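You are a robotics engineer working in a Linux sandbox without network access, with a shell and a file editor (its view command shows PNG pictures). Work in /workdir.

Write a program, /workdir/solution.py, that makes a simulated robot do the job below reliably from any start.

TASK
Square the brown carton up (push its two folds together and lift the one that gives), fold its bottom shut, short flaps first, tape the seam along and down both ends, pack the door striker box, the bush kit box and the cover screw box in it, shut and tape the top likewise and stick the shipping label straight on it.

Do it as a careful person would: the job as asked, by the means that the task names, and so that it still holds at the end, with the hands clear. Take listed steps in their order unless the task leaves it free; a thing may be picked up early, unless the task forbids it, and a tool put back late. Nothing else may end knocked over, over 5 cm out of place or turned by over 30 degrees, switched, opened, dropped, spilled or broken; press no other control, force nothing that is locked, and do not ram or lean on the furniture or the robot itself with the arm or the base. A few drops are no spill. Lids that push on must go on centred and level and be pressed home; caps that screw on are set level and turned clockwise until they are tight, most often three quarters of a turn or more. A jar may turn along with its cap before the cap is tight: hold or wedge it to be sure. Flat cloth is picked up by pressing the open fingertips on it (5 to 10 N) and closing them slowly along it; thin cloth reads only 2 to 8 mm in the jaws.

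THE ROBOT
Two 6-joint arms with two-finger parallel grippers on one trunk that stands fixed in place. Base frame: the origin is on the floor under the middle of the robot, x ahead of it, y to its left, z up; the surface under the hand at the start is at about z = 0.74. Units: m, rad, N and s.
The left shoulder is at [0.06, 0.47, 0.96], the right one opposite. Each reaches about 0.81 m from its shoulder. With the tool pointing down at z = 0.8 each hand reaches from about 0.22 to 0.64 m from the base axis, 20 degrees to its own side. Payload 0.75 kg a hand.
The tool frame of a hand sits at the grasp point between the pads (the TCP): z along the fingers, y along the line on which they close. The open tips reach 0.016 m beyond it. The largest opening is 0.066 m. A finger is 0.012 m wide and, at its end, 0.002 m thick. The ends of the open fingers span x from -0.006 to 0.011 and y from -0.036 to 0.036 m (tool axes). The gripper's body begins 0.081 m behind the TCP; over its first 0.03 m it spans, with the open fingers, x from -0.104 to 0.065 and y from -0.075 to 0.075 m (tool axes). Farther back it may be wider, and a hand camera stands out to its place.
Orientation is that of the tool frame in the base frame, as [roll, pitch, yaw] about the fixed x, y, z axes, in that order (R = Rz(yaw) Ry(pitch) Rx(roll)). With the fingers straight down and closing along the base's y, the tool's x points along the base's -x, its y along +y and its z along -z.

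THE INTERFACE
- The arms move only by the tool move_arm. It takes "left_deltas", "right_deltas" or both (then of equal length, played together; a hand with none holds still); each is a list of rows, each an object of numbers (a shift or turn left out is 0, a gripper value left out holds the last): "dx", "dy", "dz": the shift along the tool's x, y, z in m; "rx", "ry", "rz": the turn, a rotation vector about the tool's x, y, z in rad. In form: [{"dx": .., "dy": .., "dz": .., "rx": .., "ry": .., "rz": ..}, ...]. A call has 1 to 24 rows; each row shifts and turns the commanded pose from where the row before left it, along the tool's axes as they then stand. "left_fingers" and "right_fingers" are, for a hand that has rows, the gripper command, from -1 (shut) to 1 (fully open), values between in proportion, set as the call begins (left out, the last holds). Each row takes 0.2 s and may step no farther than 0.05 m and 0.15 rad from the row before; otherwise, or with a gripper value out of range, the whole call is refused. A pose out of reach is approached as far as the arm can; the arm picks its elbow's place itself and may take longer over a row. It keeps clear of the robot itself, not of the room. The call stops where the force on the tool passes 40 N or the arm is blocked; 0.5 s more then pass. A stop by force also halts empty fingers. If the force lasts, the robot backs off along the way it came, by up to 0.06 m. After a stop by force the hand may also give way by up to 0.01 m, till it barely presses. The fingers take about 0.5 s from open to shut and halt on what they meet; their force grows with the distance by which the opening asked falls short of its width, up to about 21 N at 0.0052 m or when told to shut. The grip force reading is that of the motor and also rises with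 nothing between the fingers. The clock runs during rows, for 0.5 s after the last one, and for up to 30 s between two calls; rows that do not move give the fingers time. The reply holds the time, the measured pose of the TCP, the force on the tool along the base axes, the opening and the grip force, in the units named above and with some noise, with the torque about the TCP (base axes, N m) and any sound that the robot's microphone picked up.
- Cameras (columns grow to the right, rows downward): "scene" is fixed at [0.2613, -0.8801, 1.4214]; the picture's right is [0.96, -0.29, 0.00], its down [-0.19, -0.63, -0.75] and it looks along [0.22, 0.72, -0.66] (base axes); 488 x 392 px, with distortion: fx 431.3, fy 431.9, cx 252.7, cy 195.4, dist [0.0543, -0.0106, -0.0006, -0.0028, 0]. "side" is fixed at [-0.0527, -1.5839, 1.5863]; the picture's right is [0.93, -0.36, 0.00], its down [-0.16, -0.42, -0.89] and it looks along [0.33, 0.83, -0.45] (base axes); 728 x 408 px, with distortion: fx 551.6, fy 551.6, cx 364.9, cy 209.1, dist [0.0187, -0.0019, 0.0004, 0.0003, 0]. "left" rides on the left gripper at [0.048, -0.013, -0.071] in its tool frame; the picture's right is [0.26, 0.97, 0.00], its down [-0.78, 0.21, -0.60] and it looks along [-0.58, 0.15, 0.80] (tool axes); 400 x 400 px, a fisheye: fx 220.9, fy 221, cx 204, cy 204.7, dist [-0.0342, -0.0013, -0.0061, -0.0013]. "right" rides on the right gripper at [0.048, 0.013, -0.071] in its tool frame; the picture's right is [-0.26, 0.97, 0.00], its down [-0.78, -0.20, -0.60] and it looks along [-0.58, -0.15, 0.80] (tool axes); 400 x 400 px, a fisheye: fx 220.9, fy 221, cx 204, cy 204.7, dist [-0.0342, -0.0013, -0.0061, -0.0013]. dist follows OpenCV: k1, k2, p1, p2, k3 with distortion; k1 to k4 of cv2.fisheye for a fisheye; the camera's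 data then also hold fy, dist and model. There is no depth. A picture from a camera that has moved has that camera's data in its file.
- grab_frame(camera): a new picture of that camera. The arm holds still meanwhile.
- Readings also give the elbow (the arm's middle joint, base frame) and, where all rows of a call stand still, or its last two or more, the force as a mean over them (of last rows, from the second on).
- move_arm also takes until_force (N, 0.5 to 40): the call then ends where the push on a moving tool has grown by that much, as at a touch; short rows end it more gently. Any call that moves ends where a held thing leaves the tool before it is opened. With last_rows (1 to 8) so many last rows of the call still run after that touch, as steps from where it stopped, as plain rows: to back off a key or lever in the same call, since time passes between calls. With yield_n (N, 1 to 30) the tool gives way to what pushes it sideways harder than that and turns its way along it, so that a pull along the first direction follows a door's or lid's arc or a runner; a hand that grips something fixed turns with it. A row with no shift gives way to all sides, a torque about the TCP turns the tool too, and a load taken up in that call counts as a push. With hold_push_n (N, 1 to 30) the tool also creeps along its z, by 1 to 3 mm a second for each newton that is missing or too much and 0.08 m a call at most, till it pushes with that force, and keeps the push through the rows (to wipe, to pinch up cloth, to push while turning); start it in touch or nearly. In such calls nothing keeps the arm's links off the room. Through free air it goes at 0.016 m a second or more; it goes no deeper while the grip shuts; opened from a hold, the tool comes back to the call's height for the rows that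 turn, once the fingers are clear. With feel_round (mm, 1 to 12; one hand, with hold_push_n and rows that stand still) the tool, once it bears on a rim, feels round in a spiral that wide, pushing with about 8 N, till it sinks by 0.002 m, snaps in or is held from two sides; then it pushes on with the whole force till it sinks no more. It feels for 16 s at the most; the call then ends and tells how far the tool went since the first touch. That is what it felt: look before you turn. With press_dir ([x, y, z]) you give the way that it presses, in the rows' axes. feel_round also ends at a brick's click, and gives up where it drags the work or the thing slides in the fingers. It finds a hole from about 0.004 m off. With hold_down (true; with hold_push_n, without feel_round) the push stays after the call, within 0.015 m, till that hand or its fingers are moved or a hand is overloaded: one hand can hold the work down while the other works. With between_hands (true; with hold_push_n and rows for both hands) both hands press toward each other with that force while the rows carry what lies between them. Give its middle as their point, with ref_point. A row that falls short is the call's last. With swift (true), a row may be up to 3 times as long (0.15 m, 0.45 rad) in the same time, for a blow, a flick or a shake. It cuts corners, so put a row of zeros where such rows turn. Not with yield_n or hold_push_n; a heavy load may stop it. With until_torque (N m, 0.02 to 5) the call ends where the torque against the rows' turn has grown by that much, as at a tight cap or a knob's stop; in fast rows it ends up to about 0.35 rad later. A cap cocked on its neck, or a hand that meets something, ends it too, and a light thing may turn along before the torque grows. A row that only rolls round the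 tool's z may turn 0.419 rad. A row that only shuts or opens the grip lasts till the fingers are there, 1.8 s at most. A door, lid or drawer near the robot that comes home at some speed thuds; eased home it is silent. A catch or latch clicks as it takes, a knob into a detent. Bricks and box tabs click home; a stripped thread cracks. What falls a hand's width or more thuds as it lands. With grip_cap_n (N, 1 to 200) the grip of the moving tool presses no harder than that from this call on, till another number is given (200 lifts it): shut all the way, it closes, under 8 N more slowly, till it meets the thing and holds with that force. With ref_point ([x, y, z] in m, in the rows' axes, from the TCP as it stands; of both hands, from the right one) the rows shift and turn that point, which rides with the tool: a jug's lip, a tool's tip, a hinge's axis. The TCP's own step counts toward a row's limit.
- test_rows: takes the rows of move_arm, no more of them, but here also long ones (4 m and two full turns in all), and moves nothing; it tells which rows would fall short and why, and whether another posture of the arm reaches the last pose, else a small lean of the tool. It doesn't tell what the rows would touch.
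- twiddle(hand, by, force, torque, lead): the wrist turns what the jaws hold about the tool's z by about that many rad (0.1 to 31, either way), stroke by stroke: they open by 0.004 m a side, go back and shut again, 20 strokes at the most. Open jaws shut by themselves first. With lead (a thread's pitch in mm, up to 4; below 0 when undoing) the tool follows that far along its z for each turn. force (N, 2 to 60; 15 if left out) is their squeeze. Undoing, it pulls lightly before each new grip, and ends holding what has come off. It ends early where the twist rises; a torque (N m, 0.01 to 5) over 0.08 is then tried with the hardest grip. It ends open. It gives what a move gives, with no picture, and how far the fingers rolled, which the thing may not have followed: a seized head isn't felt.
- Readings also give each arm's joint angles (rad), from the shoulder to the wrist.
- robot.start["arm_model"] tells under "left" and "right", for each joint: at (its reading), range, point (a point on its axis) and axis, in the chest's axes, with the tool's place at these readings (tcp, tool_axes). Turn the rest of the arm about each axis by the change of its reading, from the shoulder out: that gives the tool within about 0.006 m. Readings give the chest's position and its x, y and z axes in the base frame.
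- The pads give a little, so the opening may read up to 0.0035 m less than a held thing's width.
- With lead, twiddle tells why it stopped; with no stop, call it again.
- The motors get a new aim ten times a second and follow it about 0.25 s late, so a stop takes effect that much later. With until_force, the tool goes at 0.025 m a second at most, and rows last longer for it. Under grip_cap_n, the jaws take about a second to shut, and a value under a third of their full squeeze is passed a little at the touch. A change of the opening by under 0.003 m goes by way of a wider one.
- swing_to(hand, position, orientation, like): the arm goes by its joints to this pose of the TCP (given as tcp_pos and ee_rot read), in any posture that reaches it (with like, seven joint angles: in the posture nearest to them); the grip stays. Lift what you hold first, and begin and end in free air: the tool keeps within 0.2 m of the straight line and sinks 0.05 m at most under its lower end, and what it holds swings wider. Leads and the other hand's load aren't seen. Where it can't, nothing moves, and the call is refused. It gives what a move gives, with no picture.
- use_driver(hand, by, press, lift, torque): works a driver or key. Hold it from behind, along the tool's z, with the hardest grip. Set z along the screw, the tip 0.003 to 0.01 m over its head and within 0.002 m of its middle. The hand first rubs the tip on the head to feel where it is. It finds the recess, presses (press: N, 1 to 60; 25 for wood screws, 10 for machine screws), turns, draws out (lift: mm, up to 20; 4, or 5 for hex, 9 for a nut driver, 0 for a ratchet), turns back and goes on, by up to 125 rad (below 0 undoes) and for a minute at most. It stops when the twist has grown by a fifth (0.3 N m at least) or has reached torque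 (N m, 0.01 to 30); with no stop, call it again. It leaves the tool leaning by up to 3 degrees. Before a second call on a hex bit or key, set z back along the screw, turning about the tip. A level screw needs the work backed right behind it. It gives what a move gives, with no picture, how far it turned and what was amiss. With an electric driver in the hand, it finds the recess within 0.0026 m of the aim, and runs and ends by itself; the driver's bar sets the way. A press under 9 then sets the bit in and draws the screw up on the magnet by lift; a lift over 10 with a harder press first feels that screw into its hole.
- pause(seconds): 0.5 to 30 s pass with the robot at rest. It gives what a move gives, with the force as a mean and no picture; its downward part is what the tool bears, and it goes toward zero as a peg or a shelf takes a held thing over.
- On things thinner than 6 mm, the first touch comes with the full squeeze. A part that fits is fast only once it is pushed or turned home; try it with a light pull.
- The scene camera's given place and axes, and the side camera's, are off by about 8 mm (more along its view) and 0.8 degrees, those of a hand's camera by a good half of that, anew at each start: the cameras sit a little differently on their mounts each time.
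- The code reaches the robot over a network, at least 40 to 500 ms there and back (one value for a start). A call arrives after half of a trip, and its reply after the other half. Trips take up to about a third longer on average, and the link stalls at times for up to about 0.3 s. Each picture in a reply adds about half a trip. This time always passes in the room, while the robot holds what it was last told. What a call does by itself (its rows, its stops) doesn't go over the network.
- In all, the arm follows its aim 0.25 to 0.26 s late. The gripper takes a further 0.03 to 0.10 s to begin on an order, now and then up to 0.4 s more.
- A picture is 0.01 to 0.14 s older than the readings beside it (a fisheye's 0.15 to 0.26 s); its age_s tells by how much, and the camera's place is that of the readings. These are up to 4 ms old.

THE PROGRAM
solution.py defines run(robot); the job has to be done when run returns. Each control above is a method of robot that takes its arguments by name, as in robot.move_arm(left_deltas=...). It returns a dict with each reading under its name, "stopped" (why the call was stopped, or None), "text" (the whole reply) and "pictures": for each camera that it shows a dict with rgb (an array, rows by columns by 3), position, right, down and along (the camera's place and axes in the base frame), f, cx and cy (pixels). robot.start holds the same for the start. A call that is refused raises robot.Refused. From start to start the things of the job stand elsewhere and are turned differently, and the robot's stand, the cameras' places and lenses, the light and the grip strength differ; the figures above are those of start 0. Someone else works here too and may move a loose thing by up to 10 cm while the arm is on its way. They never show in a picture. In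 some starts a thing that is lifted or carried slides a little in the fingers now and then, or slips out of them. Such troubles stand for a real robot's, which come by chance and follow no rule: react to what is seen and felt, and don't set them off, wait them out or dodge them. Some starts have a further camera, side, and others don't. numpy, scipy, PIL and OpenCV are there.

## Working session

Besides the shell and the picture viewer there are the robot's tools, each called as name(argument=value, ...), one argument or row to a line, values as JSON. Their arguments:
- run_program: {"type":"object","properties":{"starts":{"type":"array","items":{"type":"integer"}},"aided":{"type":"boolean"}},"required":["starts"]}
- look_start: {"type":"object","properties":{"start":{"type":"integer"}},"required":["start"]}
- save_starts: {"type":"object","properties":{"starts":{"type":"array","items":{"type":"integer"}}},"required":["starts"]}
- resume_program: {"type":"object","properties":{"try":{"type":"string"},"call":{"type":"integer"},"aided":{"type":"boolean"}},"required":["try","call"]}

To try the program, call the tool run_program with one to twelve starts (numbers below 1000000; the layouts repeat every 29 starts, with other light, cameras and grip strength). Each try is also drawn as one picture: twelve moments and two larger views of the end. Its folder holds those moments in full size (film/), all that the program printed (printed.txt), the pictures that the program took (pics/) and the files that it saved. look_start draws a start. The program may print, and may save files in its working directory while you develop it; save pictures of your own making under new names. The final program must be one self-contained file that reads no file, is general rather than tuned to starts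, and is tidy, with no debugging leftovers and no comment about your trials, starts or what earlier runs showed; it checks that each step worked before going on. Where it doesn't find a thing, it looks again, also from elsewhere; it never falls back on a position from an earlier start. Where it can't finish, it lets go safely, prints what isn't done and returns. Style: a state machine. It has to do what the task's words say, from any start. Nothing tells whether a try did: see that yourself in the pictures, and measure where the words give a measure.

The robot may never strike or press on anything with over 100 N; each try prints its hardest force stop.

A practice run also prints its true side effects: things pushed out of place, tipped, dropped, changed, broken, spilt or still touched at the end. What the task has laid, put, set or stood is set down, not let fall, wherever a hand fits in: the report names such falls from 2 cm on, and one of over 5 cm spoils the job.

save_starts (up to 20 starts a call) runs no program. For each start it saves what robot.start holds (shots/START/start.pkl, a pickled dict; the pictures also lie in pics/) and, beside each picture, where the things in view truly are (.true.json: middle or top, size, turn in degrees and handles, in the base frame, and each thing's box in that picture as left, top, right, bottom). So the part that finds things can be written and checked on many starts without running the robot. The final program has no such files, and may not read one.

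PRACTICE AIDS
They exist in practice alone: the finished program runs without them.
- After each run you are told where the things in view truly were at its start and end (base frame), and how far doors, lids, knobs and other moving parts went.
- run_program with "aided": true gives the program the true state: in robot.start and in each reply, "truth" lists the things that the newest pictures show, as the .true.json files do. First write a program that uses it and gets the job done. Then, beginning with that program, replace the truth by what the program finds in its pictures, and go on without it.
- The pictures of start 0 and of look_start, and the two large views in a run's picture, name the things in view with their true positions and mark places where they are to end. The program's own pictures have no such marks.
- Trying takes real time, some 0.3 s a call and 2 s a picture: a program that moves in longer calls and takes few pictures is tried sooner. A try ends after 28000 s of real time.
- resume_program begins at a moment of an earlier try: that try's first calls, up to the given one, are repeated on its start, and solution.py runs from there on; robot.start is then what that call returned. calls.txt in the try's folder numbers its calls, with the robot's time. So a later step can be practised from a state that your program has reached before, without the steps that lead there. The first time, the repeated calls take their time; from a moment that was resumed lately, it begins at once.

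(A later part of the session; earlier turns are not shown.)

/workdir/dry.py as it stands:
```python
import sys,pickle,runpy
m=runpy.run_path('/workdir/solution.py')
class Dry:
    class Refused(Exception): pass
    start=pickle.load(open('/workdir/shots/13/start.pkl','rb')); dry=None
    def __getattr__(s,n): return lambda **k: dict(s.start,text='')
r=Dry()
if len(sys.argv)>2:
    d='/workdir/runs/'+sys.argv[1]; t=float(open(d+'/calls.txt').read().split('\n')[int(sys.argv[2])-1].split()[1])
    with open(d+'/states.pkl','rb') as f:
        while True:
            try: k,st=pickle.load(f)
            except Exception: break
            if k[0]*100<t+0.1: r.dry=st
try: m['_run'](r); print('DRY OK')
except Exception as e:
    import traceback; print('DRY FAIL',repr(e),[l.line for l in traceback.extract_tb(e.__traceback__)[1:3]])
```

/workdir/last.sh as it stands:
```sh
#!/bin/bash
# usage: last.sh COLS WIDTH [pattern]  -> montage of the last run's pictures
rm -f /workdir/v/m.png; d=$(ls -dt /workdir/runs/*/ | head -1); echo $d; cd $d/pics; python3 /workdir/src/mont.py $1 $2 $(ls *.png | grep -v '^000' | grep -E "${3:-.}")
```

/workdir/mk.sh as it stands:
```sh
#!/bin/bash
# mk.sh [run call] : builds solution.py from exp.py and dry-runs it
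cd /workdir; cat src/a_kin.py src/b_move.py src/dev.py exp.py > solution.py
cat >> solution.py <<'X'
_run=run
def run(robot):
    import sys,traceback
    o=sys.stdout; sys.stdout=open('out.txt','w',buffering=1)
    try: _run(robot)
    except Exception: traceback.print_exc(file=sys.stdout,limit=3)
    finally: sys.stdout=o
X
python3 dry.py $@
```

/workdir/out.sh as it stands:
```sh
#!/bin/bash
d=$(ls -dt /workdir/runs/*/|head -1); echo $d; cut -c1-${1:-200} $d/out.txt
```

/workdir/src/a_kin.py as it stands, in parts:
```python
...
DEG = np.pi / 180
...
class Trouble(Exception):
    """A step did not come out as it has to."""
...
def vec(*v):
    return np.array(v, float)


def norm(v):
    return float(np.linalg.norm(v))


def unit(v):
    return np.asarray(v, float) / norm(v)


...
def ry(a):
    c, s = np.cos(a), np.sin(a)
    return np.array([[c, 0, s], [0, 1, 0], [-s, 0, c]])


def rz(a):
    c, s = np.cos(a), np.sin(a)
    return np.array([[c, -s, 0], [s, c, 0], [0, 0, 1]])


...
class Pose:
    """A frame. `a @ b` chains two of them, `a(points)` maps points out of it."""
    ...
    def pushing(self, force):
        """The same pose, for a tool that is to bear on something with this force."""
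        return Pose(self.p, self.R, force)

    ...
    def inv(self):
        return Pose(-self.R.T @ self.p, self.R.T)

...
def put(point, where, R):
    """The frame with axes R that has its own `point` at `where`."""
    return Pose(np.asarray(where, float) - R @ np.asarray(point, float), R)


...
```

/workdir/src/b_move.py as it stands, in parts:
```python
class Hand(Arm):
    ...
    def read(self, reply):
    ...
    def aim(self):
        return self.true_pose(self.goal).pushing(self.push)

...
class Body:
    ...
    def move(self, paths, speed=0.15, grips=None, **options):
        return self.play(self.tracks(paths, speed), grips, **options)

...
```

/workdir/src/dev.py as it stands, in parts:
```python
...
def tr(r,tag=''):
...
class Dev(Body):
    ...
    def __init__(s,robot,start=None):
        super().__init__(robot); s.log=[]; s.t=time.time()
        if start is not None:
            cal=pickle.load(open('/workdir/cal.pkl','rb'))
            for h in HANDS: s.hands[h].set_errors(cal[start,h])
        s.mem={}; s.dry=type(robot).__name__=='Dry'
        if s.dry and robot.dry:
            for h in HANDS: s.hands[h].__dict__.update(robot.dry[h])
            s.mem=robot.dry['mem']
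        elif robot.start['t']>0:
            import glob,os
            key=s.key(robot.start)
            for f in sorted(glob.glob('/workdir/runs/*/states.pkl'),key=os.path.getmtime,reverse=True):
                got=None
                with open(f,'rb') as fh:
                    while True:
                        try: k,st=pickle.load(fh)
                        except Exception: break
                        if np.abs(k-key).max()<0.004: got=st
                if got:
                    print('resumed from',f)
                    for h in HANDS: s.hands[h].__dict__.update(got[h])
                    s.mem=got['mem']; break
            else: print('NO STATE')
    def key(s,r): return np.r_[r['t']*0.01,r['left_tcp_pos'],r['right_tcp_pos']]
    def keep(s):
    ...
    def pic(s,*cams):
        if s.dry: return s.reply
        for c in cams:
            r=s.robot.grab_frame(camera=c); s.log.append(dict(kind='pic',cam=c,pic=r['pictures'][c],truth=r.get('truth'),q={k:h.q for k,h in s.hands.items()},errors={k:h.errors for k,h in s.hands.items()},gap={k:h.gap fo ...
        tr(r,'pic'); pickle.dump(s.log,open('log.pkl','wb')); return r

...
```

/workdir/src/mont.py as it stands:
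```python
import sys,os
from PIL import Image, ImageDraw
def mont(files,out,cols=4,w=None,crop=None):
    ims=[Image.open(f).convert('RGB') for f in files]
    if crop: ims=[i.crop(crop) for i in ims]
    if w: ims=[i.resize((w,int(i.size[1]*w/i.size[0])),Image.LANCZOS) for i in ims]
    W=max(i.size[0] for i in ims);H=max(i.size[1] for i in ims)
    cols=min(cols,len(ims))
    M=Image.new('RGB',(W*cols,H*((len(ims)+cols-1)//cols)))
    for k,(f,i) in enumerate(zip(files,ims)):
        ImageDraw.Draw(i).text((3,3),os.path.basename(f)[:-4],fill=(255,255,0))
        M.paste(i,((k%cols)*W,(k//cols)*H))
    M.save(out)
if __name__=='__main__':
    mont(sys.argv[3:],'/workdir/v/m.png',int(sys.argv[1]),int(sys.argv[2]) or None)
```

View /workdir/v/m.png

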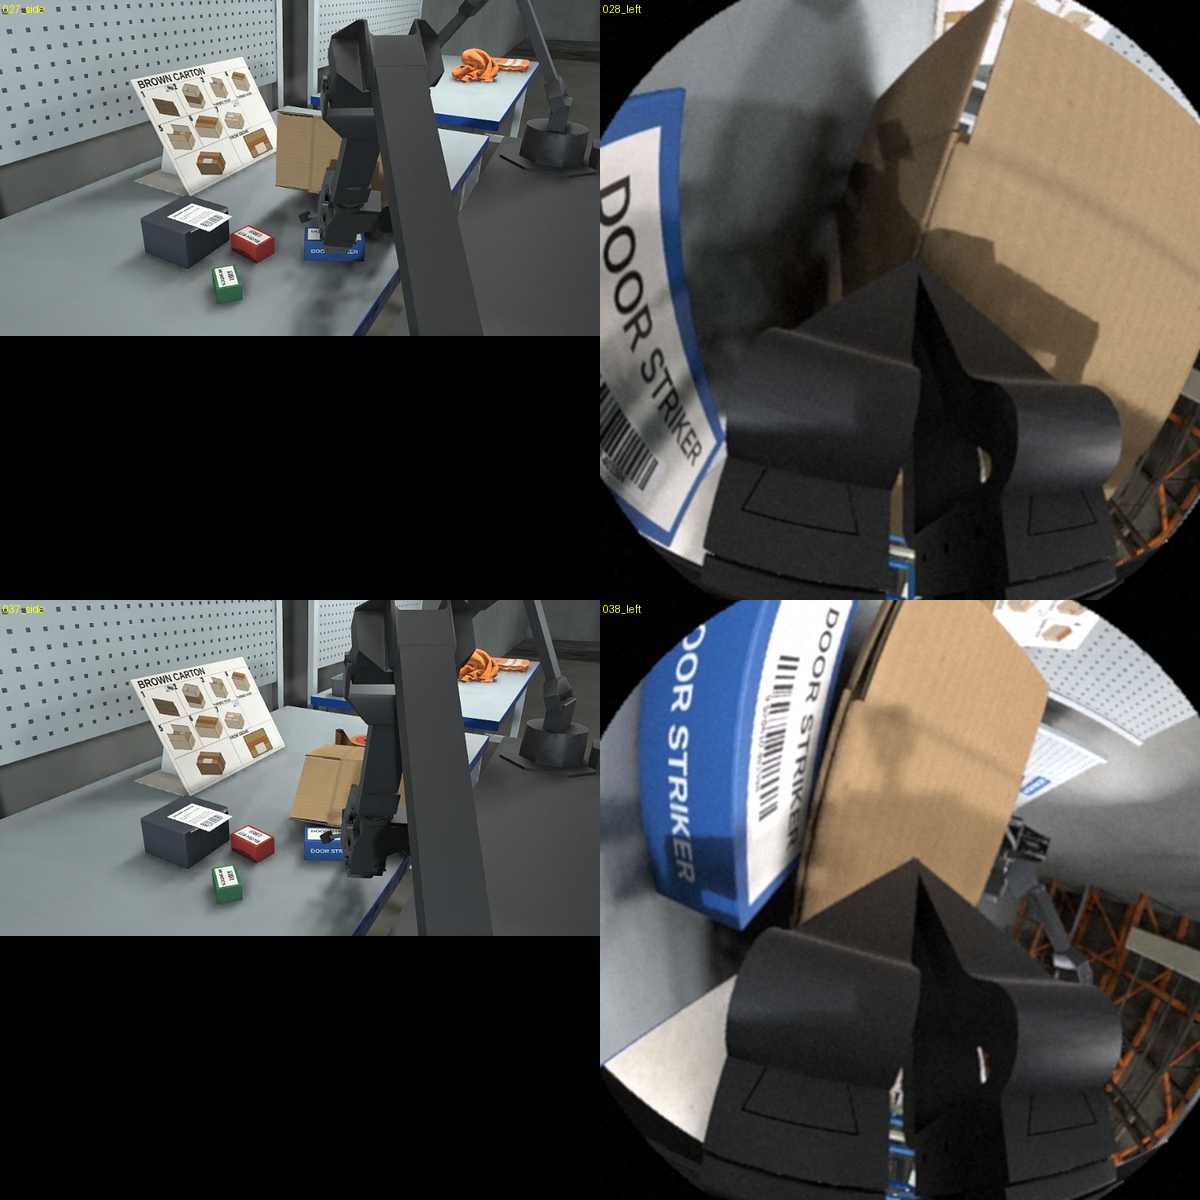

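```bash
cd /workdir; cat > exp.py <<'E'
def run(robot):
    b=Dev(robot,13); L,R=b.left,b.right; b.verbose=False
    print(L.q,R.q)
    C0=Pose((0.44,-0.122,0.818))
    hold={h:C0.inv@h.aim for h in (L,R)}
    def at(C,f=2):
        P={h:C@hold[h] for h in hold}; d=unit(P[R](tip)-P[L](tip))
        return {L:P[L].pushing(f*d),R:P[R].pushing(-f*d)}
    b.move(at(C0+Z*0.1),0.08); tr(b.reply)
    for a in (30,60,90): b.move(at(Pose(C0.p+vec(-a/90*0.05,-a/90*0.06,0.1),ry(a*DEG))),0.08); tr(b.reply,a)
    b.pic('side')
    C=Pose((0.39,-0.182,0.866),ry(90*DEG))
    b.move(at(C),0.05); tr(b.reply); print(L.q,R.q)
    d=unit(R.aim(tip)-L.aim(tip))
    for k in range(5):
        b.move({L:L.aim.pushing((0,0,0))+-d*0.012,R:R.aim.pushing((0,0,0))+d*0.012},0.03); tr(b.reply)
    for k in range(3): tr(robot.pause(seconds=3))
    b.pic('side')
E
./mk.sh 022_start13 13 | tail -12
```

```text
[ 0.69138456  0.91275528  1.44692804 -1.71596655 -0.68215671 -0.489     ] [-0.03435622  0.48665047  2.00162845 -1.76471239 -1.33712255 -0.885     ]
l [0.44  0.002 0.851] [ 0.69  0.69  1.47 -1.95 -0.73 -0.19]
r [ 0.44  -0.288  0.989] [-0.02  0.26  1.95 -1.83 -1.4  -0.6 ]
   T  
l [ 0.39  -0.018  0.86 ] [ 0.71  0.78  1.34 -1.95 -1.08  0.26]
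r [ 0.459 -0.308  0.98 ] [-0.07  0.44  1.73 -1.92 -1.61 -0.08]
   T 30 
DRY FAIL Trouble('the right hand cannot follow its path at [ 0.468 -0.328  0.954]') ['for a in (30,60,90): b.move(at(Pose(C0.p+vec(-a/90*0.05,-a/90*0.06,0.1),ry(a*DEG))),0.08); tr(b.reply,a)', 'return self.play(self.tracks(paths, speed), grips, **options)']
```

```bash
cd /workdir; sed -i 's/ry(a\*DEG))),0.08)/rz(-a\/90*20*DEG)@ry(a*DEG))),0.08)/; s/0.866),ry(90\*DEG))/0.866),rz(-20*DEG)@ry(90*DEG))/' exp.py; ./mk.sh 022_start13 13 | tail -4
```

```text
l [ 0.379 -0.028  0.885] [ 0.68  1.15  0.68 -1.9  -1.69  0.81]
r [ 0.428 -0.337  0.954] [-0.18  0.43  1.96 -1.84 -1.63  0.23]
   T 60 
DRY FAIL Trouble('the left hand cannot follow its path at [ 0.377 -0.031  0.891]') ['for a in (30,60,90): b.move(at(Pose(C0.p+vec(-a/90*0.05,-a/90*0.06,0.1),rz(-a/90*20*DEG)@ry(a*DEG))),0.08); tr(b.reply,a)', 'return self.play(self.tracks(paths, speed), grips, **options)']
```

resume_program(
  try="022_start13",
  call=13,
  aided=true,
)

```text
start 13: the program ran to its end; ended at 27 s after 3 calls; force stops 0; side effects: sp carton right is still touched; sp carton back is still touched; sp carton left is still touched; picture: runs/028_start13/film.png
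truly, at the start (base frame, m): brown carton middle [0.44, -0.125, 0.742], turned -90.0 degrees; door striker box middle [0.323, 0.072, 0.761], turned -169.0 degrees; brown carton inside top [0.395, -0.125, 0.818], turned -90.0 degrees; bush kit box middle [0.507, 0.082, 0.758], turned -10.0 degrees; cover screw box middle [0.472, 0.201, 0.755], turned -42.0 degrees; shipping label middle [0.588, 0.13, 0.815], turned -90.0 degrees; brown carton left bottom flap middle [0.355, -0.09, 0.748], turned to 0.0 degrees (shut 90.0, open 0.0); brown carton front bottom flap middle [0.351, -0.125, 0.742], turned to 0.0 degrees (shut 90.0, open 0.0); brown carton left wall middle [0.44, -0.09, 0.748], turned to 2.0 degrees (shut 90.0, open 0.0); brown carton back bottom flap middle [0.351, -0.275, 0.751], turned to 0.0 degrees (shut 90.0, open 0.0); brown carton back wall middle [0.44, -0.275, 0.751], turned to 178.0 degrees (shut 90.0, open 0.0); brown carton right bottom flap middle [0.355, -0.31, 0.744], turned to -0.0 degrees (shut 90.0, open 0.0); brown carton left top flap middle [0.525, -0.09, 0.748], turned to 0.0 degrees (shut 90.0, open 0.0); brown carton right wall middle [0.44, -0.31, 0.744], turned to 2.0 degrees (shut 90.0, open 0.0); brown carton front top flap middle [0.529, -0.125, 0.742], turned to 0.0 degrees (shut 90.0, open 0.0); brown carton back top flap middle [0.529, -0.275, 0.751], turned to 0.0 degrees (shut 90.0, open 0.0)
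truly, at the end (base frame, m): brown carton middle [0.34, -0.146, 0.878], turned -105.0 degrees; door striker box middle [0.323, 0.072, 0.761], turned -169.0 degrees; brown carton inside top [0.381, -0.159, 0.956], turned -105.0 degrees; bush kit box middle [0.507, 0.082, 0.758], turned -10.0 degrees; cover screw box middle [0.472, 0.201, 0.755], turned -42.0 degrees; shipping label middle [0.588, 0.13, 0.815], turned -90.0 degrees; brown carton left wall middle [0.426, -0.072, 0.92], turned to 76.7 degrees (shut 90.0, open 0.0); brown carton right wall middle [0.369, -0.288, 0.912], turned to 76.7 degrees (shut 90.0, open 0.0); brown carton left top flap middle [0.469, -0.08, 0.847], turned to 0.0 degrees (shut 90.0, open 0.0); brown carton left bottom flap middle [0.384, -0.063, 0.993], turned to 0.0 degrees (shut 90.0, open 0.0); brown carton right top flap middle [0.412, -0.296, 0.839], turned to -0.0 degrees (shut 90.0, open 0.0); brown carton right bottom flap middle [0.326, -0.279, 0.985], turned to -0.0 degrees (shut 90.0, open 0.0); brown carton back wall middle [0.455, -0.214, 0.954], turned to 103.3 degrees (shut 90.0, open 0.0); brown carton front top flap middle [0.385, -0.155, 0.802], turned to 0.1 degrees (shut 90.0, open 0.0); brown carton front bottom flap middle [0.296, -0.136, 0.954], turned to 0.1 degrees (shut 90.0, open 0.0); brown carton back top flap middle [0.5, -0.223, 0.877], turned to 0.0 degrees (shut 90.0, open 0.0)
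truly, parts that move: brown carton left bottom flap turns from 90 (shut) to 0 (open) degrees: 0 at the start, 0 to 0 on the way, 0 at the end; brown carton front bottom flap turns from 90 (shut) to 0 (open) degrees: 0 at the start, 0 to 0.1 on the way, 0.1 at the end; brown carton left wall turns from 90 (shut) to 0 (open) degrees: 2 at the start, 2 to 77.6 on the way, 76.7 at the end; brown carton back bottom flap turns from 90 (shut) to 0 (open) degrees: 0 at the start, 0 to 0 on the way, 0 at the end; brown carton back wall turns from 90 (shut) to 0 (open) degrees: 178 at the start, 102.4 to 178 on the way, 103.3 at the end; brown carton right bottom flap turns from 90 (shut) to 0 (open) degrees: -0 at the start, -0 to -0 on the way, -0 at the end; brown carton left top flap turns from 90 (shut) to 0 (open) degrees: 0 at the start, 0 to 0 on the way, 0 at the end; brown carton right wall turns from 90 (shut) to 0 (open) degrees: 2 at the start, 2 to 77.6 on the way, 76.7 at the end
```

```bash
cd /workdir; ./out.sh; ./last.sh 2 600
```

```text
/workdir/runs/028_start13/
resumed from /workdir/runs/022_start13/states.pkl
[ 0.69138456  0.91275528  1.44692804 -1.71596655 -0.68215671 -0.489     ] [-0.03435622  0.48665047  2.00162845 -1.76471239 -1.33712255 -0.885     ]
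   T  carton [0.44, -0.121, 0.836] y-90 t1 lw=74.4 rw=74.4
   T 30 carton [0.383, -0.138, 0.849] y-97 t29 lw=77.6 rw=77.6
   T 60 carton [0.34, -0.145, 0.878] y-105 t59 lw=76.7 rw=76.7
Traceback (most recent call last):
  File "solution.py", line 420, in run
    try: _run(robot)
         ~~~~^^^^^^^
  File "solution.py", line 407, in run
    for a in (30,60,90): b.move(at(Pose(C0.p+vec(-a/90*0.05,-a/90*0.06,0.1),rz(-a/90*20*DEG)@ry(a*DEG))),0.08); tr(b.reply,a)
                         ~~~~~~^^^^^^^^^^^^^^^^^^^^^^^^^^^^^^^^^^^^^^^^^^^^^^^^^^^^^^^^^^^^^^^^^^^^^^^^^^^^^^^
  File "solution.py", line 288, in move
    return self.play(self.tracks(paths, speed), grips, **options)
                     ~~~~~~~~~~~^^^^^^^^^^^^^^
<run_path>.Trouble: the left hand cannot follow its path at [ 0.377 -0.031  0.891]
/workdir/runs/028_start13/./last.sh: line 3: cd: /workdir/runs/028_start13//pics: No such file or directory
ls: cannot access '*.png': No such file or directory
Traceback (most recent call last):
  File "/workdir/src/mont.py", line 15, in <module>
    mont(sys.argv[3:],'/workdir/v/m.png',int(sys.argv[1]),int(sys.argv[2]) or None)
    ~~~~^^^^^^^^^^^^^^^^^^^^^^^^^^^^^^^^^^^^^^^^^^^^^^^^^^^^^^^^^^^^^^^^^^^^^^^^^^^
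  File "/workdir/src/mont.py", line 7, in mont
    W=max(i.size[0] for i in ims);H=max(i.size[1] for i in ims)
ValueError: max() iterable argument is empty
```

```bash
cd /workdir; cat runs/028*/calls.txt | tail -3; cat > exp.py <<'E'
def run(robot):
    b=Dev(robot,13); L,R=b.left,b.right; b.verbose=False
    C0=Pose(vec(0.44,-0.122,0.818)+vec(-60/90*0.05,-60/90*0.06,0.1),rz(-60/90*20*DEG)@ry(60*DEG))
    hold={h:C0.inv@h.aim for h in (L,R)}
    def at(C,f=2):
        P={h:C@hold[h] for h in hold}; d=unit(P[R](tip)-P[L](tip))
        P[L]=put(tip,P[L](tip),rz(30*DEG)@P[L].R)
        return {L:P[L].pushing(f*d),R:P[R].pushing(-f*d)}
    C=Pose((0.39,-0.182,0.866),rz(-20*DEG)@ry(90*DEG))
    b.move(at(C+Z*0.04),0.05); tr(b.reply)
    b.pic('side')
    b.move(at(C),0.05); tr(b.reply); print(L.q,R.q)
    d=unit(R.aim(tip)-L.aim(tip))
    b.move({L:L.aim+d*0.015,R:R.aim+-d*0.015},0.03); tr(b.reply); tr(robot.pause(seconds=3))
    for k in range(5):
        b.move({L:L.aim.pushing((0,0,0))+-d*0.014,R:R.aim.pushing((0,0,0))+d*0.014},0.03); tr(b.reply)
    for k in range(3): tr(robot.pause(seconds=3))
    b.pic('side')
E
./mk.sh 028_start13 16 | tail -4
```

```text
14 23.8 s move_arm
15 25.5 s move_arm
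16 27.1 s move_arm
   T  
   T  
   T  
DRY OK
```

resume_program(
  try="028_start13",
  call=16,
  aided=true,
)

```text
start 13: the program ran to its end; ended at 53 s after 14 calls; force stops 0; side effects: none; picture: runs/029_start13/film.png
truly, at the start (base frame, m): brown carton middle [0.44, -0.125, 0.742], turned -90.0 degrees; door striker box middle [0.323, 0.072, 0.761], turned -169.0 degrees; brown carton inside top [0.395, -0.125, 0.818], turned -90.0 degrees; bush kit box middle [0.507, 0.082, 0.758], turned -10.0 degrees; cover screw box middle [0.472, 0.201, 0.755], turned -42.0 degrees; shipping label middle [0.588, 0.13, 0.815], turned -90.0 degrees; brown carton left bottom flap middle [0.355, -0.09, 0.748], turned to 0.0 degrees (shut 90.0, open 0.0); brown carton front bottom flap middle [0.351, -0.125, 0.742], turned to 0.0 degrees (shut 90.0, open 0.0); brown carton left wall middle [0.44, -0.09, 0.748], turned to 2.0 degrees (shut 90.0, open 0.0); brown carton back bottom flap middle [0.351, -0.275, 0.751], turned to 0.0 degrees (shut 90.0, open 0.0); brown carton back wall middle [0.44, -0.275, 0.751], turned to 178.0 degrees (shut 90.0, open 0.0); brown carton right bottom flap middle [0.355, -0.31, 0.744], turned to -0.0 degrees (shut 90.0, open 0.0); brown carton left top flap middle [0.525, -0.09, 0.748], turned to 0.0 degrees (shut 90.0, open 0.0); brown carton right wall middle [0.44, -0.31, 0.744], turned to 2.0 degrees (shut 90.0, open 0.0); brown carton front top flap middle [0.529, -0.125, 0.742], turned to 0.0 degrees (shut 90.0, open 0.0); brown carton back top flap middle [0.529, -0.275, 0.751], turned to 0.0 degrees (shut 90.0, open 0.0)
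truly, at the end (base frame, m): brown carton middle [0.323, -0.145, 0.866], turned -105.0 degrees; door striker box middle [0.323, 0.072, 0.761], turned -169.0 degrees; brown carton inside top [0.397, -0.165, 0.911], turned -105.0 degrees; bush kit box middle [0.507, 0.082, 0.758], turned -10.0 degrees; cover screw box middle [0.472, 0.201, 0.755], turned -42.0 degrees; shipping label middle [0.588, 0.13, 0.815], turned -90.0 degrees; brown carton left wall middle [0.407, -0.091, 0.866], turned to 59.6 degrees (shut 90.0, open 0.0); brown carton right wall middle [0.347, -0.306, 0.866], turned to 59.6 degrees (shut 90.0, open 0.0); brown carton left bottom flap middle [0.407, -0.091, 0.951], turned to 0.0 degrees (shut 90.0, open 0.0); brown carton left top flap middle [0.407, -0.091, 0.782], turned to 0.0 degrees (shut 90.0, open 0.0); brown carton right top flap middle [0.347, -0.306, 0.782], turned to -0.0 degrees (shut 90.0, open 0.0); brown carton right bottom flap middle [0.347, -0.306, 0.951], turned to -0.0 degrees (shut 90.0, open 0.0); brown carton back wall middle [0.431, -0.253, 0.866], turned to 120.4 degrees (shut 90.0, open 0.0); red tape gun middle [0.484, -0.516, 0.769], turned 10.0 degrees; brown carton front bottom flap middle [0.323, -0.145, 0.955], turned to 0.1 degrees (shut 90.0, open 0.0); brown carton back top flap middle [0.431, -0.253, 0.778], turned to 0.1 degrees (shut 90.0, open 0.0)
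truly, parts that move: brown carton left bottom flap turns from 90 (shut) to 0 (open) degrees: 0 at the start, 0 to 0 on the way, 0 at the end; brown carton front bottom flap turns from 90 (shut) to 0 (open) degrees: 0 at the start, 0 to 0.1 on the way, 0.1 at the end; brown carton left wall turns from 90 (shut) to 0 (open) degrees: 2 at the start, 2 to 90.3 on the way, 59.6 at the end; brown carton back bottom flap turns from 90 (shut) to 0 (open) degrees: 0 at the start, 0 to 0 on the way, 0 at the end; brown carton back wall turns from 90 (shut) to 0 (open) degrees: 178 at the start, 89.7 to 178 on the way, 120.4 at the end; brown carton right bottom flap turns from 90 (shut) to 0 (open) degrees: -0 at the start, -0 to -0 on the way, -0 at the end; brown carton left top flap turns from 90 (shut) to 0 (open) degrees: 0 at the start, 0 to 0 on the way, 0 at the end; brown carton right wall turns from 90 (shut) to 0 (open) degrees: 2 at the start, 2 to 90.3 on the way, 59.6 at the end
```

```bash
cd /workdir; ./out.sh; ./last.sh 2 600
```

```text
/workdir/runs/029_start13/
resumed from /workdir/runs/028_start13/states.pkl
   T  carton [0.315, -0.153, 0.903] y-111 t89 lw=75.7 rw=75.7
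   T pic carton [0.315, -0.153, 0.903] y-111 t89 lw=75.7 rw=75.7
   T  carton [0.315, -0.154, 0.868] y-111 t90 lw=75.3 rw=75.3
[ 0.68902657  1.02320344  1.24440833 -1.43526068 -1.48230072  0.815     ] [-0.27746749  0.72246825  2.06253077 -1.79752627 -1.68810023  0.36      ]
   T  carton [0.31, -0.164, 0.868] y-116 t90 lw=89.6 rw=89.6
   T  carton [0.31, -0.165, 0.867] y-117 t90 lw=90.3 rw=90.3
   T  carton [0.315, -0.154, 0.866] y-111 t90 lw=76.2 rw=76.2
   T  carton [0.322, -0.145, 0.866] y-106 t90 lw=60.8 rw=60.8
   T  carton [0.323, -0.145, 0.866] y-105 t90 lw=59.6 rw=59.6
   T  carton [0.323, -0.145, 0.866] y-105 t90 lw=59.6 rw=59.6
   T  carton [0.323, -0.145, 0.866] y-105 t90 lw=59.6 rw=59.6 gun [0.484, -0.516, 0.769] y10 t0
   T  carton [0.323, -0.145, 0.866] y-105 t90 lw=59.6 rw=59.6 gun [0.484, -0.516, 0.769] y10 t0
   T  carton [0.323, -0.145, 0.866] y-105 t90 lw=59.6 rw=59.6 gun [0.484, -0.516, 0.769] y10 t0
   T  carton [0.323, -0.145, 0.866] y-105 t90 lw=59.6 rw=59.6 gun [0.484, -0.516, 0.769] y10 t0
   T pic carton [0.323, -0.145, 0.866] y-105 t90 lw=59.6 rw=59.6 gun [0.484, -0.516, 0.769] y10 t0
/workdir/runs/029_start13/
```

View /workdir/v/m.png

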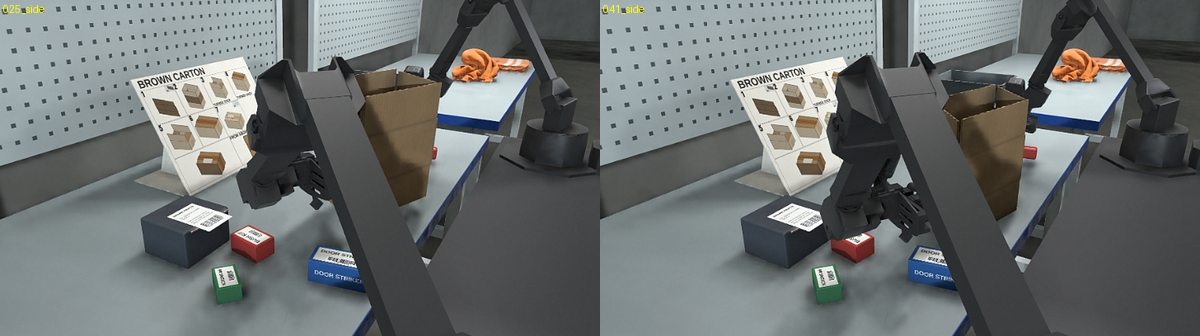

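```bash
cd /workdir
cat runs/029*/calls.txt | tail -14; cat > exp.py <<'E'
def run(robot):
    b=Dev(robot,13); L,R=b.left,b.right; b.verbose=False
    d=unit(R.aim(tip)-L.aim(tip))
    for k in range(3):
        b.move({L:put(tip,L.aim(tip)+d*0.0+X*0.005,L.aim.R).pushing(2*d),R:put(tip,R.aim(tip)-d*0.027+X*0.015,rz(-3*DEG)@R.aim.R).pushing(-2*d)},0.03); tr(b.reply)
    tr(robot.pause(seconds=3))
    d=unit(R.aim(tip)-L.aim(tip))
    for k in range(6):
        b.move({L:L.aim.pushing((0,0,0))+-d*0.008,R:R.aim.pushing((0,0,0))+d*0.02},0.03); tr(b.reply)
    for k in range(2): tr(robot.pause(seconds=5))
    b.pic('side')
E
./mk.sh 029_start13 20 | tail -1
```

```text
17 29.6 s move_arm
18 29.7 s grab_frame
19 31.2 s move_arm
20 32.4 s move_arm
21 36.0 s pause
22 37.2 s move_arm
23 38.4 s move_arm
24 39.6 s move_arm
25 40.9 s move_arm
26 42.1 s move_arm
27 45.7 s pause
28 49.3 s pause
29 52.9 s pause
30 53.0 s grab_frame
DRY OK
```

resume_program(
  try="029_start13",
  call=20,
  aided=true,
)

```text
start 13: the program ran to its end; ended at 61 s after 13 calls; force stops 0; side effects: none; picture: runs/030_start13/film.png
truly, at the start (base frame, m): brown carton middle [0.44, -0.125, 0.742], turned -90.0 degrees; door striker box middle [0.323, 0.072, 0.761], turned -169.0 degrees; brown carton inside top [0.395, -0.125, 0.818], turned -90.0 degrees; bush kit box middle [0.507, 0.082, 0.758], turned -10.0 degrees; cover screw box middle [0.472, 0.201, 0.755], turned -42.0 degrees; shipping label middle [0.588, 0.13, 0.815], turned -90.0 degrees; brown carton left bottom flap middle [0.355, -0.09, 0.748], turned to 0.0 degrees (shut 90.0, open 0.0); brown carton front bottom flap middle [0.351, -0.125, 0.742], turned to 0.0 degrees (shut 90.0, open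 0.0); brown carton left wall middle [0.44, -0.09, 0.748], turned to 2.0 degrees (shut 90.0, open 0.0); brown carton back bottom flap middle [0.351, -0.275, 0.751], turned to 0.0 degrees (shut 90.0, open 0.0); brown carton back wall middle [0.44, -0.275, 0.751], turned to 178.0 degrees (shut 90.0, open 0.0); brown carton right bottom flap middle [0.355, -0.31, 0.744], turned to -0.0 degrees (shut 90.0, open 0.0); brown carton left top flap middle [0.525, -0.09, 0.748], turned to 0.0 degrees (shut 90.0, open 0.0); brown carton right wall middle [0.44, -0.31, 0.744], turned to 2.0 degrees (shut 90.0, open 0.0); brown carton front top flap middle [0.529, -0.125, 0.742], turned to 0.0 degrees (shut 90.0, open 0.0); brown carton back top flap middle [0.529, -0.275, 0.751], turned to 0.0 degrees (shut 90.0, open 0.0)
truly, at the end (base frame, m): brown carton middle [0.334, -0.149, 0.866], turned -106.0 degrees; door striker box middle [0.323, 0.072, 0.761], turned -169.0 degrees; bush kit box middle [0.507, 0.082, 0.758], turned -10.0 degrees; cover screw box middle [0.472, 0.201, 0.755], turned -42.0 degrees; shipping label middle [0.588, 0.13, 0.815], turned -90.0 degrees; brown carton left wall middle [0.436, -0.068, 0.866], turned to 85.8 degrees (shut 90.0, open 0.0); brown carton left bottom flap middle [0.436, -0.068, 0.951], turned to 0.0 degrees (shut 90.0, open 0.0); brown carton left top flap middle [0.436, -0.068, 0.782], turned to 0.0 degrees (shut 90.0, open 0.0); brown carton right wall middle [0.376, -0.283, 0.866], turned to 85.8 degrees (shut 90.0, open 0.0); brown carton right top flap middle [0.376, -0.283, 0.782], turned to -0.0 degrees (shut 90.0, open 0.0); brown carton right bottom flap middle [0.376, -0.283, 0.951], turned to -0.0 degrees (shut 90.0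, open 0.0); red tape gun middle [0.484, -0.516, 0.769], turned 10.0 degrees; brown carton front bottom flap middle [0.334, -0.149, 0.955], turned to 0.1 degrees (shut 90.0, open 0.0); brown carton front top flap middle [0.334, -0.149, 0.778], turned to 0.1 degrees (shut 90.0, open 0.0); brown carton back wall middle [0.478, -0.201, 0.866], turned to 94.2 degrees (shut 90.0, open 0.0); brown carton back top flap middle [0.478, -0.201, 0.778], turned to 0.2 degrees (shut 90.0, open 0.0)
truly, parts that move: brown carton left bottom flap turns from 90 (shut) to 0 (open) degrees: 0 at the start, 0 to 0 on the way, 0 at the end; brown carton front bottom flap turns from 90 (shut) to 0 (open) degrees: 0 at the start, 0 to 0.1 on the way, 0.1 at the end; brown carton left wall turns from 90 (shut) to 0 (open) degrees: 2 at the start, 2 to 122.2 on the way, 85.8 at the end; brown carton back bottom flap turns from 90 (shut) to 0 (open) degrees: 0 at the start, 0 to 0 on the way, 0 at the end; brown carton back wall turns from 90 (shut) to 0 (open) degrees: 178 at the start, 57.8 to 178 on the way, 94.2 at the end; brown carton right bottom flap turns from 90 (shut) to 0 (open) degrees: -0 at the start, -0 to -0 on the way, -0 at the end; brown carton left top flap turns from 90 (shut) to 0 (open) degrees: 0 at the start, 0 to 0 on the way, 0 at the end; brown carton right wall turns from 90 (shut) to 0 (open) degrees: 2 at the start, 2 to 122.2 on the way, 85.8 at the end
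```

```bash
cd /workdir; ./out.sh 100
```

```text
/workdir/runs/030_start13/
resumed from /workdir/runs/029_start13/states.pkl
   T  carton [0.312, -0.165, 0.867] y-117 t90 lw=101.6 rw=101.6
   T  carton [0.317, -0.166, 0.868] y-117 t90 lw=112.1 rw=112.1
   T  carton [0.324, -0.168, 0.867] y-115 t90 lw=122.1 rw=122.1
   T  carton [0.325, -0.168, 0.867] y-115 t90 lw=122.2 rw=122.2
   T  carton [0.327, -0.161, 0.866] y-113 t90 lw=110.7 rw=110.7
   T  carton [0.33, -0.156, 0.866] y-110 t90 lw=99.2 rw=99.2
   T  carton [0.333, -0.151, 0.866] y-106 t90 lw=87.6 rw=87.6
   T  carton [0.334, -0.149, 0.866] y-106 t90 lw=85.8 rw=85.8
   T  carton [0.334, -0.149, 0.866] y-106 t90 lw=85.8 rw=85.8 gun [0.484, -0.516, 0.769] y10 t0
   T  carton [0.334, -0.149, 0.866] y-106 t90 lw=85.8 rw=85.8 gun [0.484, -0.516, 0.769] y10 t0
   T  carton [0.334, -0.149, 0.866] y-106 t90 lw=85.8 rw=85.8 gun [0.484, -0.516, 0.769] y10 t0
   T  carton [0.334, -0.149, 0.866] y-106 t90 lw=85.8 rw=85.8 gun [0.484, -0.516, 0.769] y10 t0
   T pic carton [0.334, -0.149, 0.866] y-106 t90 lw=85.8 rw=85.8 gun [0.484, -0.516, 0.769] y10 t0
```

```bash
cd /workdir
cat > exp.py <<'E'
def run(robot):
    b=Dev(robot,13); L,R=b.left,b.right; b.verbose=False
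    def clamp(C,f,out=0,dip=25):
        return {L:(C@put(tip,(0,0.113+out,0.02),aim(-90,dip,0))).pushing(-f*C.R@Y),R:(C@put(tip,(0,-0.113-out,0.02),aim(90,dip,0))).pushing(f*C.R@Y)}
    C=Pose((0.406,-0.175,0.866),rz(-18*DEG))
    b.move(clamp(C,0,0.03),0.1,grips={L:0.066,R:0.066}); tr(b.reply)
    b.move(clamp(C,0),0.05); tr(b.reply)
    b.move(clamp(C,5),0.05); tr(b.reply)
    b.move(clamp(C+Z*0.02,5),0.05); tr(b.reply)
    C=Pose((0.37,-0.1,0.866))
    b.move(clamp(C+Z*0.02,5),0.05); tr(b.reply)
    b.move(clamp(C,5),0.05); tr(b.reply)
    b.move(clamp(C,0,0.03),0.05); tr(b.reply)
    def short(h,a,r=0.06,off=0):
        s=-h.sign; dip=np.interp(a,(0,90,135),(25,50,68))
        return C@put(tip,vec(0,s*0.11,0.0475)+r*vec(0,-s*np.sin(a*DEG),np.cos(a*DEG))+(0.007+off)*vec(0,s*np.cos(a*DEG),np.sin(a*DEG)),aim(-90*s,dip,45*s))
    b.move({h:short(h,0,off=0.02) for h in (L,R)},0.1,grips={L:0,R:0})
    for h,seq in ((R,(30,60,90,60,30,90,110,130,100,60,30)),(L,(30,60,90,115,135,100,60,30))):
        for a in seq: b.move({h:short(h,a)},0.08); tr(b.reply,a)
        b.move({h:h.aim+vec(0,-h.sign*0.07,0.02)})
    tr(robot.pause(seconds=10))
    b.pic('side','left')
E
./mk.sh 030_start13 33 | tail -1
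```

```text
DRY OK
```

resume_program(
  try="030_start13",
  call=33,
  aided=true,
)

```text
start 13: the program ran to its end; ended at 108 s after 32 calls; force stops 0; side effects: none; picture: runs/031_start13/film.png
truly, at the start (base frame, m): brown carton middle [0.44, -0.125, 0.742], turned -90.0 degrees; door striker box middle [0.323, 0.072, 0.761], turned -169.0 degrees; brown carton inside top [0.395, -0.125, 0.818], turned -90.0 degrees; bush kit box middle [0.507, 0.082, 0.758], turned -10.0 degrees; cover screw box middle [0.472, 0.201, 0.755], turned -42.0 degrees; shipping label middle [0.588, 0.13, 0.815], turned -90.0 degrees; brown carton left bottom flap middle [0.355, -0.09, 0.748], turned to 0.0 degrees (shut 90.0, open 0.0); brown carton front bottom flap middle [0.351, -0.125, 0.742], turned to 0.0 degrees (shut 90.0, open 0.0); brown carton left wall middle [0.44, -0.09, 0.748], turned to 2.0 degrees (shut 90.0, open 0.0); brown carton back bottom flap middle [0.351, -0.275, 0.751], turned to 0.0 degrees (shut 90.0, open 0.0); brown carton back wall middle [0.44, -0.275, 0.751], turned to 178.0 degrees (shut 90.0, open 0.0); brown carton right bottom flap middle [0.355, -0.31, 0.744], turned to -0.0 degrees (shut 90.0, open 0.0); brown carton left top flap middle [0.525, -0.09, 0.748], turned to 0.0 degrees (shut 90.0, open 0.0); brown carton right wall middle [0.44, -0.31, 0.744], turned to 2.0 degrees (shut 90.0, open 0.0); brown carton front top flap middle [0.529, -0.125, 0.742], turned to 0.0 degrees (shut 90.0, open 0.0); brown carton back top flap middle [0.529, -0.275, 0.751], turned to 0.0 degrees (shut 90.0, open 0.0)
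truly, at the end (base frame, m): brown carton middle [0.233, -0.09, 0.866], turned -58.0 degrees; door striker box middle [0.322, 0.079, 0.761], turned -177.0 degrees; brown carton inside top [0.299, -0.05, 0.911], turned -58.0 degrees; bush kit box middle [0.507, 0.082, 0.758], turned -10.0 degrees; cover screw box middle [0.472, 0.201, 0.755], turned -42.0 degrees; shipping label middle [0.588, 0.13, 0.815], turned -90.0 degrees; brown carton right bottom flap middle [0.367, -0.183, 0.951], turned to 1.2 degrees (shut 90.0, open 0.0); brown carton left bottom flap middle [0.252, 0.008, 0.951], turned to 0.0 degrees (shut 90.0, open 0.0); brown carton right wall middle [0.367, -0.183, 0.866], turned to 59.1 degrees (shut 90.0, open 0.0); brown carton back bottom flap middle [0.386, -0.086, 0.955], turned to 1.5 degrees (shut 90.0, open 0.0); brown carton left wall middle [0.252, 0.008, 0.866], turned to 59.1 degrees (shut 90.0, open 0.0); brown carton back wall middle [0.386, -0.086, 0.866], turned to 120.9 degrees (shut 90.0, open 0.0); brown carton front bottom flap middle [0.233, -0.09, 0.955], turned to 0.1 degrees (shut 90.0, open 0.0); brown carton right top flap middle [0.367, -0.183, 0.782], turned to -0.0 degrees (shut 90.0, open 0.0); brown carton left top flap middle [0.252, 0.007, 0.782], turned to 1.4 degrees (shut 90.0, open 0.0); brown carton back top flap middle [0.386, -0.086, 0.778], turned to 0.7 degrees (shut 90.0, open 0.0)
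truly, parts that move: brown carton left bottom flap turns from 90 (shut) to 0 (open) degrees: 0 at the start, 0 to 0 on the way, 0 at the end; brown carton front bottom flap turns from 90 (shut) to 0 (open) degrees: 0 at the start, 0 to 0.1 on the way, 0.1 at the end; brown carton left wall turns from 90 (shut) to 0 (open) degrees: 2 at the start, 2 to 122.2 on the way, 59.1 at the end; brown carton back bottom flap turns from 90 (shut) to 0 (open) degrees: 0 at the start, 0 to 1.7 on the way, 1.5 at the end; brown carton back wall turns from 90 (shut) to 0 (open) degrees: 178 at the start, 57.8 to 178 on the way, 120.9 at the end; brown carton right bottom flap turns from 90 (shut) to 0 (open) degrees: -0 at the start, -0 to 3.2 on the way, 1.2 at the end; brown carton left top flap turns from 90 (shut) to 0 (open) degrees: 0 at the start, 0 to 1.7 on the way, 1.4 at the end; brown carton right wall turns from 90 (shut) to 0 (open) degrees: 2 at the start, 2 to 122.2 on the way, 59.1 at the end
```

```bash
cd /workdir; ./out.sh 100; ./last.sh 2 600
```

```text
/workdir/runs/031_start13/
NO STATE
   T  carton [0.334, -0.149, 0.866] y-106 t90 lw=85.8 rw=85.8
   T  carton [0.334, -0.151, 0.866] y-105 t90 lw=86.3 rw=86.3
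   T  carton [0.335, -0.152, 0.866] y-105 t90 lw=86.8 rw=86.8
   T  carton [0.333, -0.152, 0.882] y-105 t89 lw=86.7 rw=86.7
   T  carton [0.267, -0.101, 0.866] y-70 t90 lw=69 rw=69
   T  carton [0.267, -0.1, 0.866] y-70 t90 lw=68.9 rw=68.9
   T  carton [0.267, -0.1, 0.866] y-70 t90 lw=68.9 rw=68.9
   T 30 carton [0.266, -0.083, 0.866] y-68 t90 lw=67.9 rbf=1.9 rw=67.9
   T 60 carton [0.263, -0.065, 0.866] y-65 t90 lw=66.2 rbf=3.2 rw=66.2
   T 90 carton [0.266, -0.047, 0.866] y-63 t90 ltf=1.7 lw=58 rbf=2.1 rw=58
   T 60 carton [0.268, -0.046, 0.866] y-62 t90 ltf=1.6 lw=57 rbf=1.5 rw=57
   T 30 carton [0.268, -0.046, 0.866] y-62 t90 ltf=1.6 lw=57 rbf=1.5 rw=57
   T 90 carton [0.268, -0.046, 0.866] y-62 t90 ltf=1.6 lw=57 rbf=1.5 rw=57
   T 110 carton [0.268, -0.046, 0.866] y-62 t90 ltf=1.6 lw=57 rbf=1.5 rw=57
   T 130 carton [0.268, -0.046, 0.866] y-62 t90 ltf=1.6 lw=57.1 rbf=2.3 rw=57.1
   T 100 carton [0.268, -0.047, 0.867] y-61 t90 ltf=1.5 lw=57.3 rbf=1.4 rw=57.3
   T 60 carton [0.269, -0.047, 0.866] y-61 t90 ltf=1.5 lw=57.3 rbf=1.4 rw=57.3
   T 30 carton [0.269, -0.047, 0.866] y-61 t90 ltf=1.5 lw=57.3 rbf=1.4 rw=57.3
   T 30 carton [0.25, -0.07, 0.866] y-56 t90 ltf=1.4 lw=57.2 rbf=1.4 rw=57.2
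   T 60 carton [0.24, -0.082, 0.866] y-56 t90 bbf=1 ltf=1.4 lw=57.1 rbf=1.4 rw=57.1
   T 90 carton [0.235, -0.087, 0.866] y-57 t90 bbf=1.7 ltf=1.4 lw=56.9 rbf=1.3 rw=56.9
   T 115 carton [0.234, -0.088, 0.866] y-58 t90 bbf=1.7 ltf=1.4 lw=56.3 rbf=1.2 rw=56.3
   T 135 carton [0.234, -0.089, 0.866] y-58 t90 bbf=1.6 ltf=1.4 lw=56 rbf=1.2 rw=56
   T 100 carton [0.232, -0.09, 0.866] y-59 t89 bbf=1.6 ltf=1.4 lw=57.3 rbf=1.2 rw=57.3
   T 60 carton [0.233, -0.09, 0.866] y-58 t90 bbf=1.5 ltf=1.4 lw=59.1 rbf=1.2 rw=59.1
   T 30 carton [0.233, -0.09, 0.866] y-58 t90 bbf=1.5 ltf=1.4 lw=59.1 rbf=1.2 rw=59.1
   T  carton [0.233, -0.09, 0.866] y-58 t90 bbf=1.5 ltf=1.4 lw=59.1 rbf=1.2 rw=59.1
   T pic carton [0.233, -0.09, 0.866] y-58 t90 bbf=1.5 ltf=1.4 lw=59.1 rbf=1.2 rw=59.1
/workdir/runs/031_start13/
```

```bash
cd /workdir; python3 - <<'E'
s=open('src/dev.py').read()
a=s.index("            for f in sorted(glob"); b=s.index("    def key(s,r)")
s=s[:a]+'''            got=pickle.load(open('/workdir/resume.pkl','rb'))
            for h in HANDS:
                s.hands[h].__dict__.update(got[h])
                if norm(s.hands[h].reading.p-robot.start[h+'_tcp_pos'])>0.006: raise Trouble('STATE MISMATCH')
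                s.hands[h].read(robot.start)
            s.mem=got['mem']
'''+s[b:]
open('src/dev.py','w').write(s)
s=open('dry.py').read()
s=s.replace("try: m['_run']","pickle.dump(r.dry,open('/workdir/resume.pkl','wb'))\ntry: m['_run']")
open('dry.py','w').write(s)
s=open('exp.py').read()
a=s.index("    for h,seq"); b=s.index("    tr(robot.pause")
s=s[:a]+'''    for a in (0,15,30,60,90,60,30,90,110,130,100,60,30): b.move({h:short(h,a) for h in (L,R)},0.08); tr(b.reply,a)
    b.move({h:h.aim+vec(0,-h.sign*0.07,0.02) for h in (L,R)})
'''+s[b:]
s=s.replace("(25,50,68)","(25,48,60)")
open('exp.py','w').write(s)
E
./mk.sh 030_start13 33 | tail -1
```

```text
DRY OK
```

resume_program(
  try="030_start13",
  call=33,
  aided=true,
)

```text
start 13: the program ran to its end; ended at 100 s after 25 calls; force stops 0; side effects: none; picture: runs/032_start13/film.png
truly, at the start (base frame, m): brown carton middle [0.44, -0.125, 0.742], turned -90.0 degrees; door striker box middle [0.323, 0.072, 0.761], turned -169.0 degrees; brown carton inside top [0.395, -0.125, 0.818], turned -90.0 degrees; bush kit box middle [0.507, 0.082, 0.758], turned -10.0 degrees; cover screw box middle [0.472, 0.201, 0.755], turned -42.0 degrees; shipping label middle [0.588, 0.13, 0.815], turned -90.0 degrees; brown carton left bottom flap middle [0.355, -0.09, 0.748], turned to 0.0 degrees (shut 90.0, open 0.0); brown carton front bottom flap middle [0.351, -0.125, 0.742], turned to 0.0 degrees (shut 90.0, open 0.0); brown carton left wall middle [0.44, -0.09, 0.748], turned to 2.0 degrees (shut 90.0, open 0.0); brown carton back bottom flap middle [0.351, -0.275, 0.751], turned to 0.0 degrees (shut 90.0, open 0.0); brown carton back wall middle [0.44, -0.275, 0.751], turned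 to 178.0 degrees (shut 90.0, open 0.0); brown carton right bottom flap middle [0.355, -0.31, 0.744], turned to -0.0 degrees (shut 90.0, open 0.0); brown carton left top flap middle [0.525, -0.09, 0.748], turned to 0.0 degrees (shut 90.0, open 0.0); brown carton right wall middle [0.44, -0.31, 0.744], turned to 2.0 degrees (shut 90.0, open 0.0); brown carton front top flap middle [0.529, -0.125, 0.742], turned to 0.0 degrees (shut 90.0, open 0.0); brown carton back top flap middle [0.529, -0.275, 0.751], turned to 0.0 degrees (shut 90.0, open 0.0)
truly, at the end (base frame, m): brown carton middle [0.298, -0.092, 0.866], turned -91.0 degrees; door striker box middle [0.323, 0.072, 0.761], turned -169.0 degrees; bush kit box middle [0.507, 0.082, 0.758], turned -10.0 degrees; cover screw box middle [0.472, 0.201, 0.755], turned -42.0 degrees; shipping label middle [0.588, 0.13, 0.815], turned -90.0 degrees; brown carton left bottom flap middle [0.374, -0.019, 0.932], turned to 61.0 degrees (shut 90.0, open 0.0); brown carton right bottom flap middle [0.375, -0.175, 0.929], turned to 65.4 degrees (shut 90.0, open 0.0); brown carton right wall middle [0.372, -0.21, 0.866], turned to 86.6 degrees (shut 90.0, open 0.0); brown carton left wall middle [0.377, 0.014, 0.866], turned to 86.6 degrees (shut 90.0, open 0.0); brown carton front bottom flap middle [0.297, -0.092, 0.955], turned to -1.4 degrees (shut 90.0, open 0.0); brown carton back bottom flap middle [0.452, -0.104, 0.955], turned to -1.4 degrees (shut 90.0, open 0.0); brown carton right top flap middle [0.372, -0.21, 0.782], turned to -0.0 degrees (shut 90.0, open 0.0); brown carton left top flap middle [0.377, 0.014, 0.782], turned to 0.0 degrees (shut 90.0, open 0.0); brown carton back wall middle [0.451, -0.104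, 0.866], turned to 93.4 degrees (shut 90.0, open 0.0); brown carton front top flap middle [0.298, -0.092, 0.778], turned to 0.4 degrees (shut 90.0, open 0.0); brown carton back top flap middle [0.45, -0.104, 0.778], turned to 1.0 degrees (shut 90.0, open 0.0)
truly, parts that move: brown carton left bottom flap turns from 90 (shut) to 0 (open) degrees: 0 at the start, 0 to 119.7 on the way, 61 at the end; brown carton front bottom flap turns from 90 (shut) to 0 (open) degrees: 0 at the start, -4 to 0.1 on the way, -1.4 at the end; brown carton left wall turns from 90 (shut) to 0 (open) degrees: 2 at the start, 2 to 87.4 on the way, 86.6 at the end; brown carton back bottom flap turns from 90 (shut) to 0 (open) degrees: 0 at the start, -5.1 to 0 on the way, -1.4 at the end; brown carton back wall turns from 90 (shut) to 0 (open) degrees: 178 at the start, 92.6 to 178 on the way, 93.4 at the end; brown carton right bottom flap turns from 90 (shut) to 0 (open) degrees: -0 at the start, -0 to 124.2 on the way, 65.4 at the end; brown carton left top flap turns from 90 (shut) to 0 (open) degrees: 0 at the start, 0 to 0 on the way, 0 at the end; brown carton right wall turns from 90 (shut) to 0 (open) degrees: 2 at the start, 2 to 87.4 on the way, 86.6 at the end
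```

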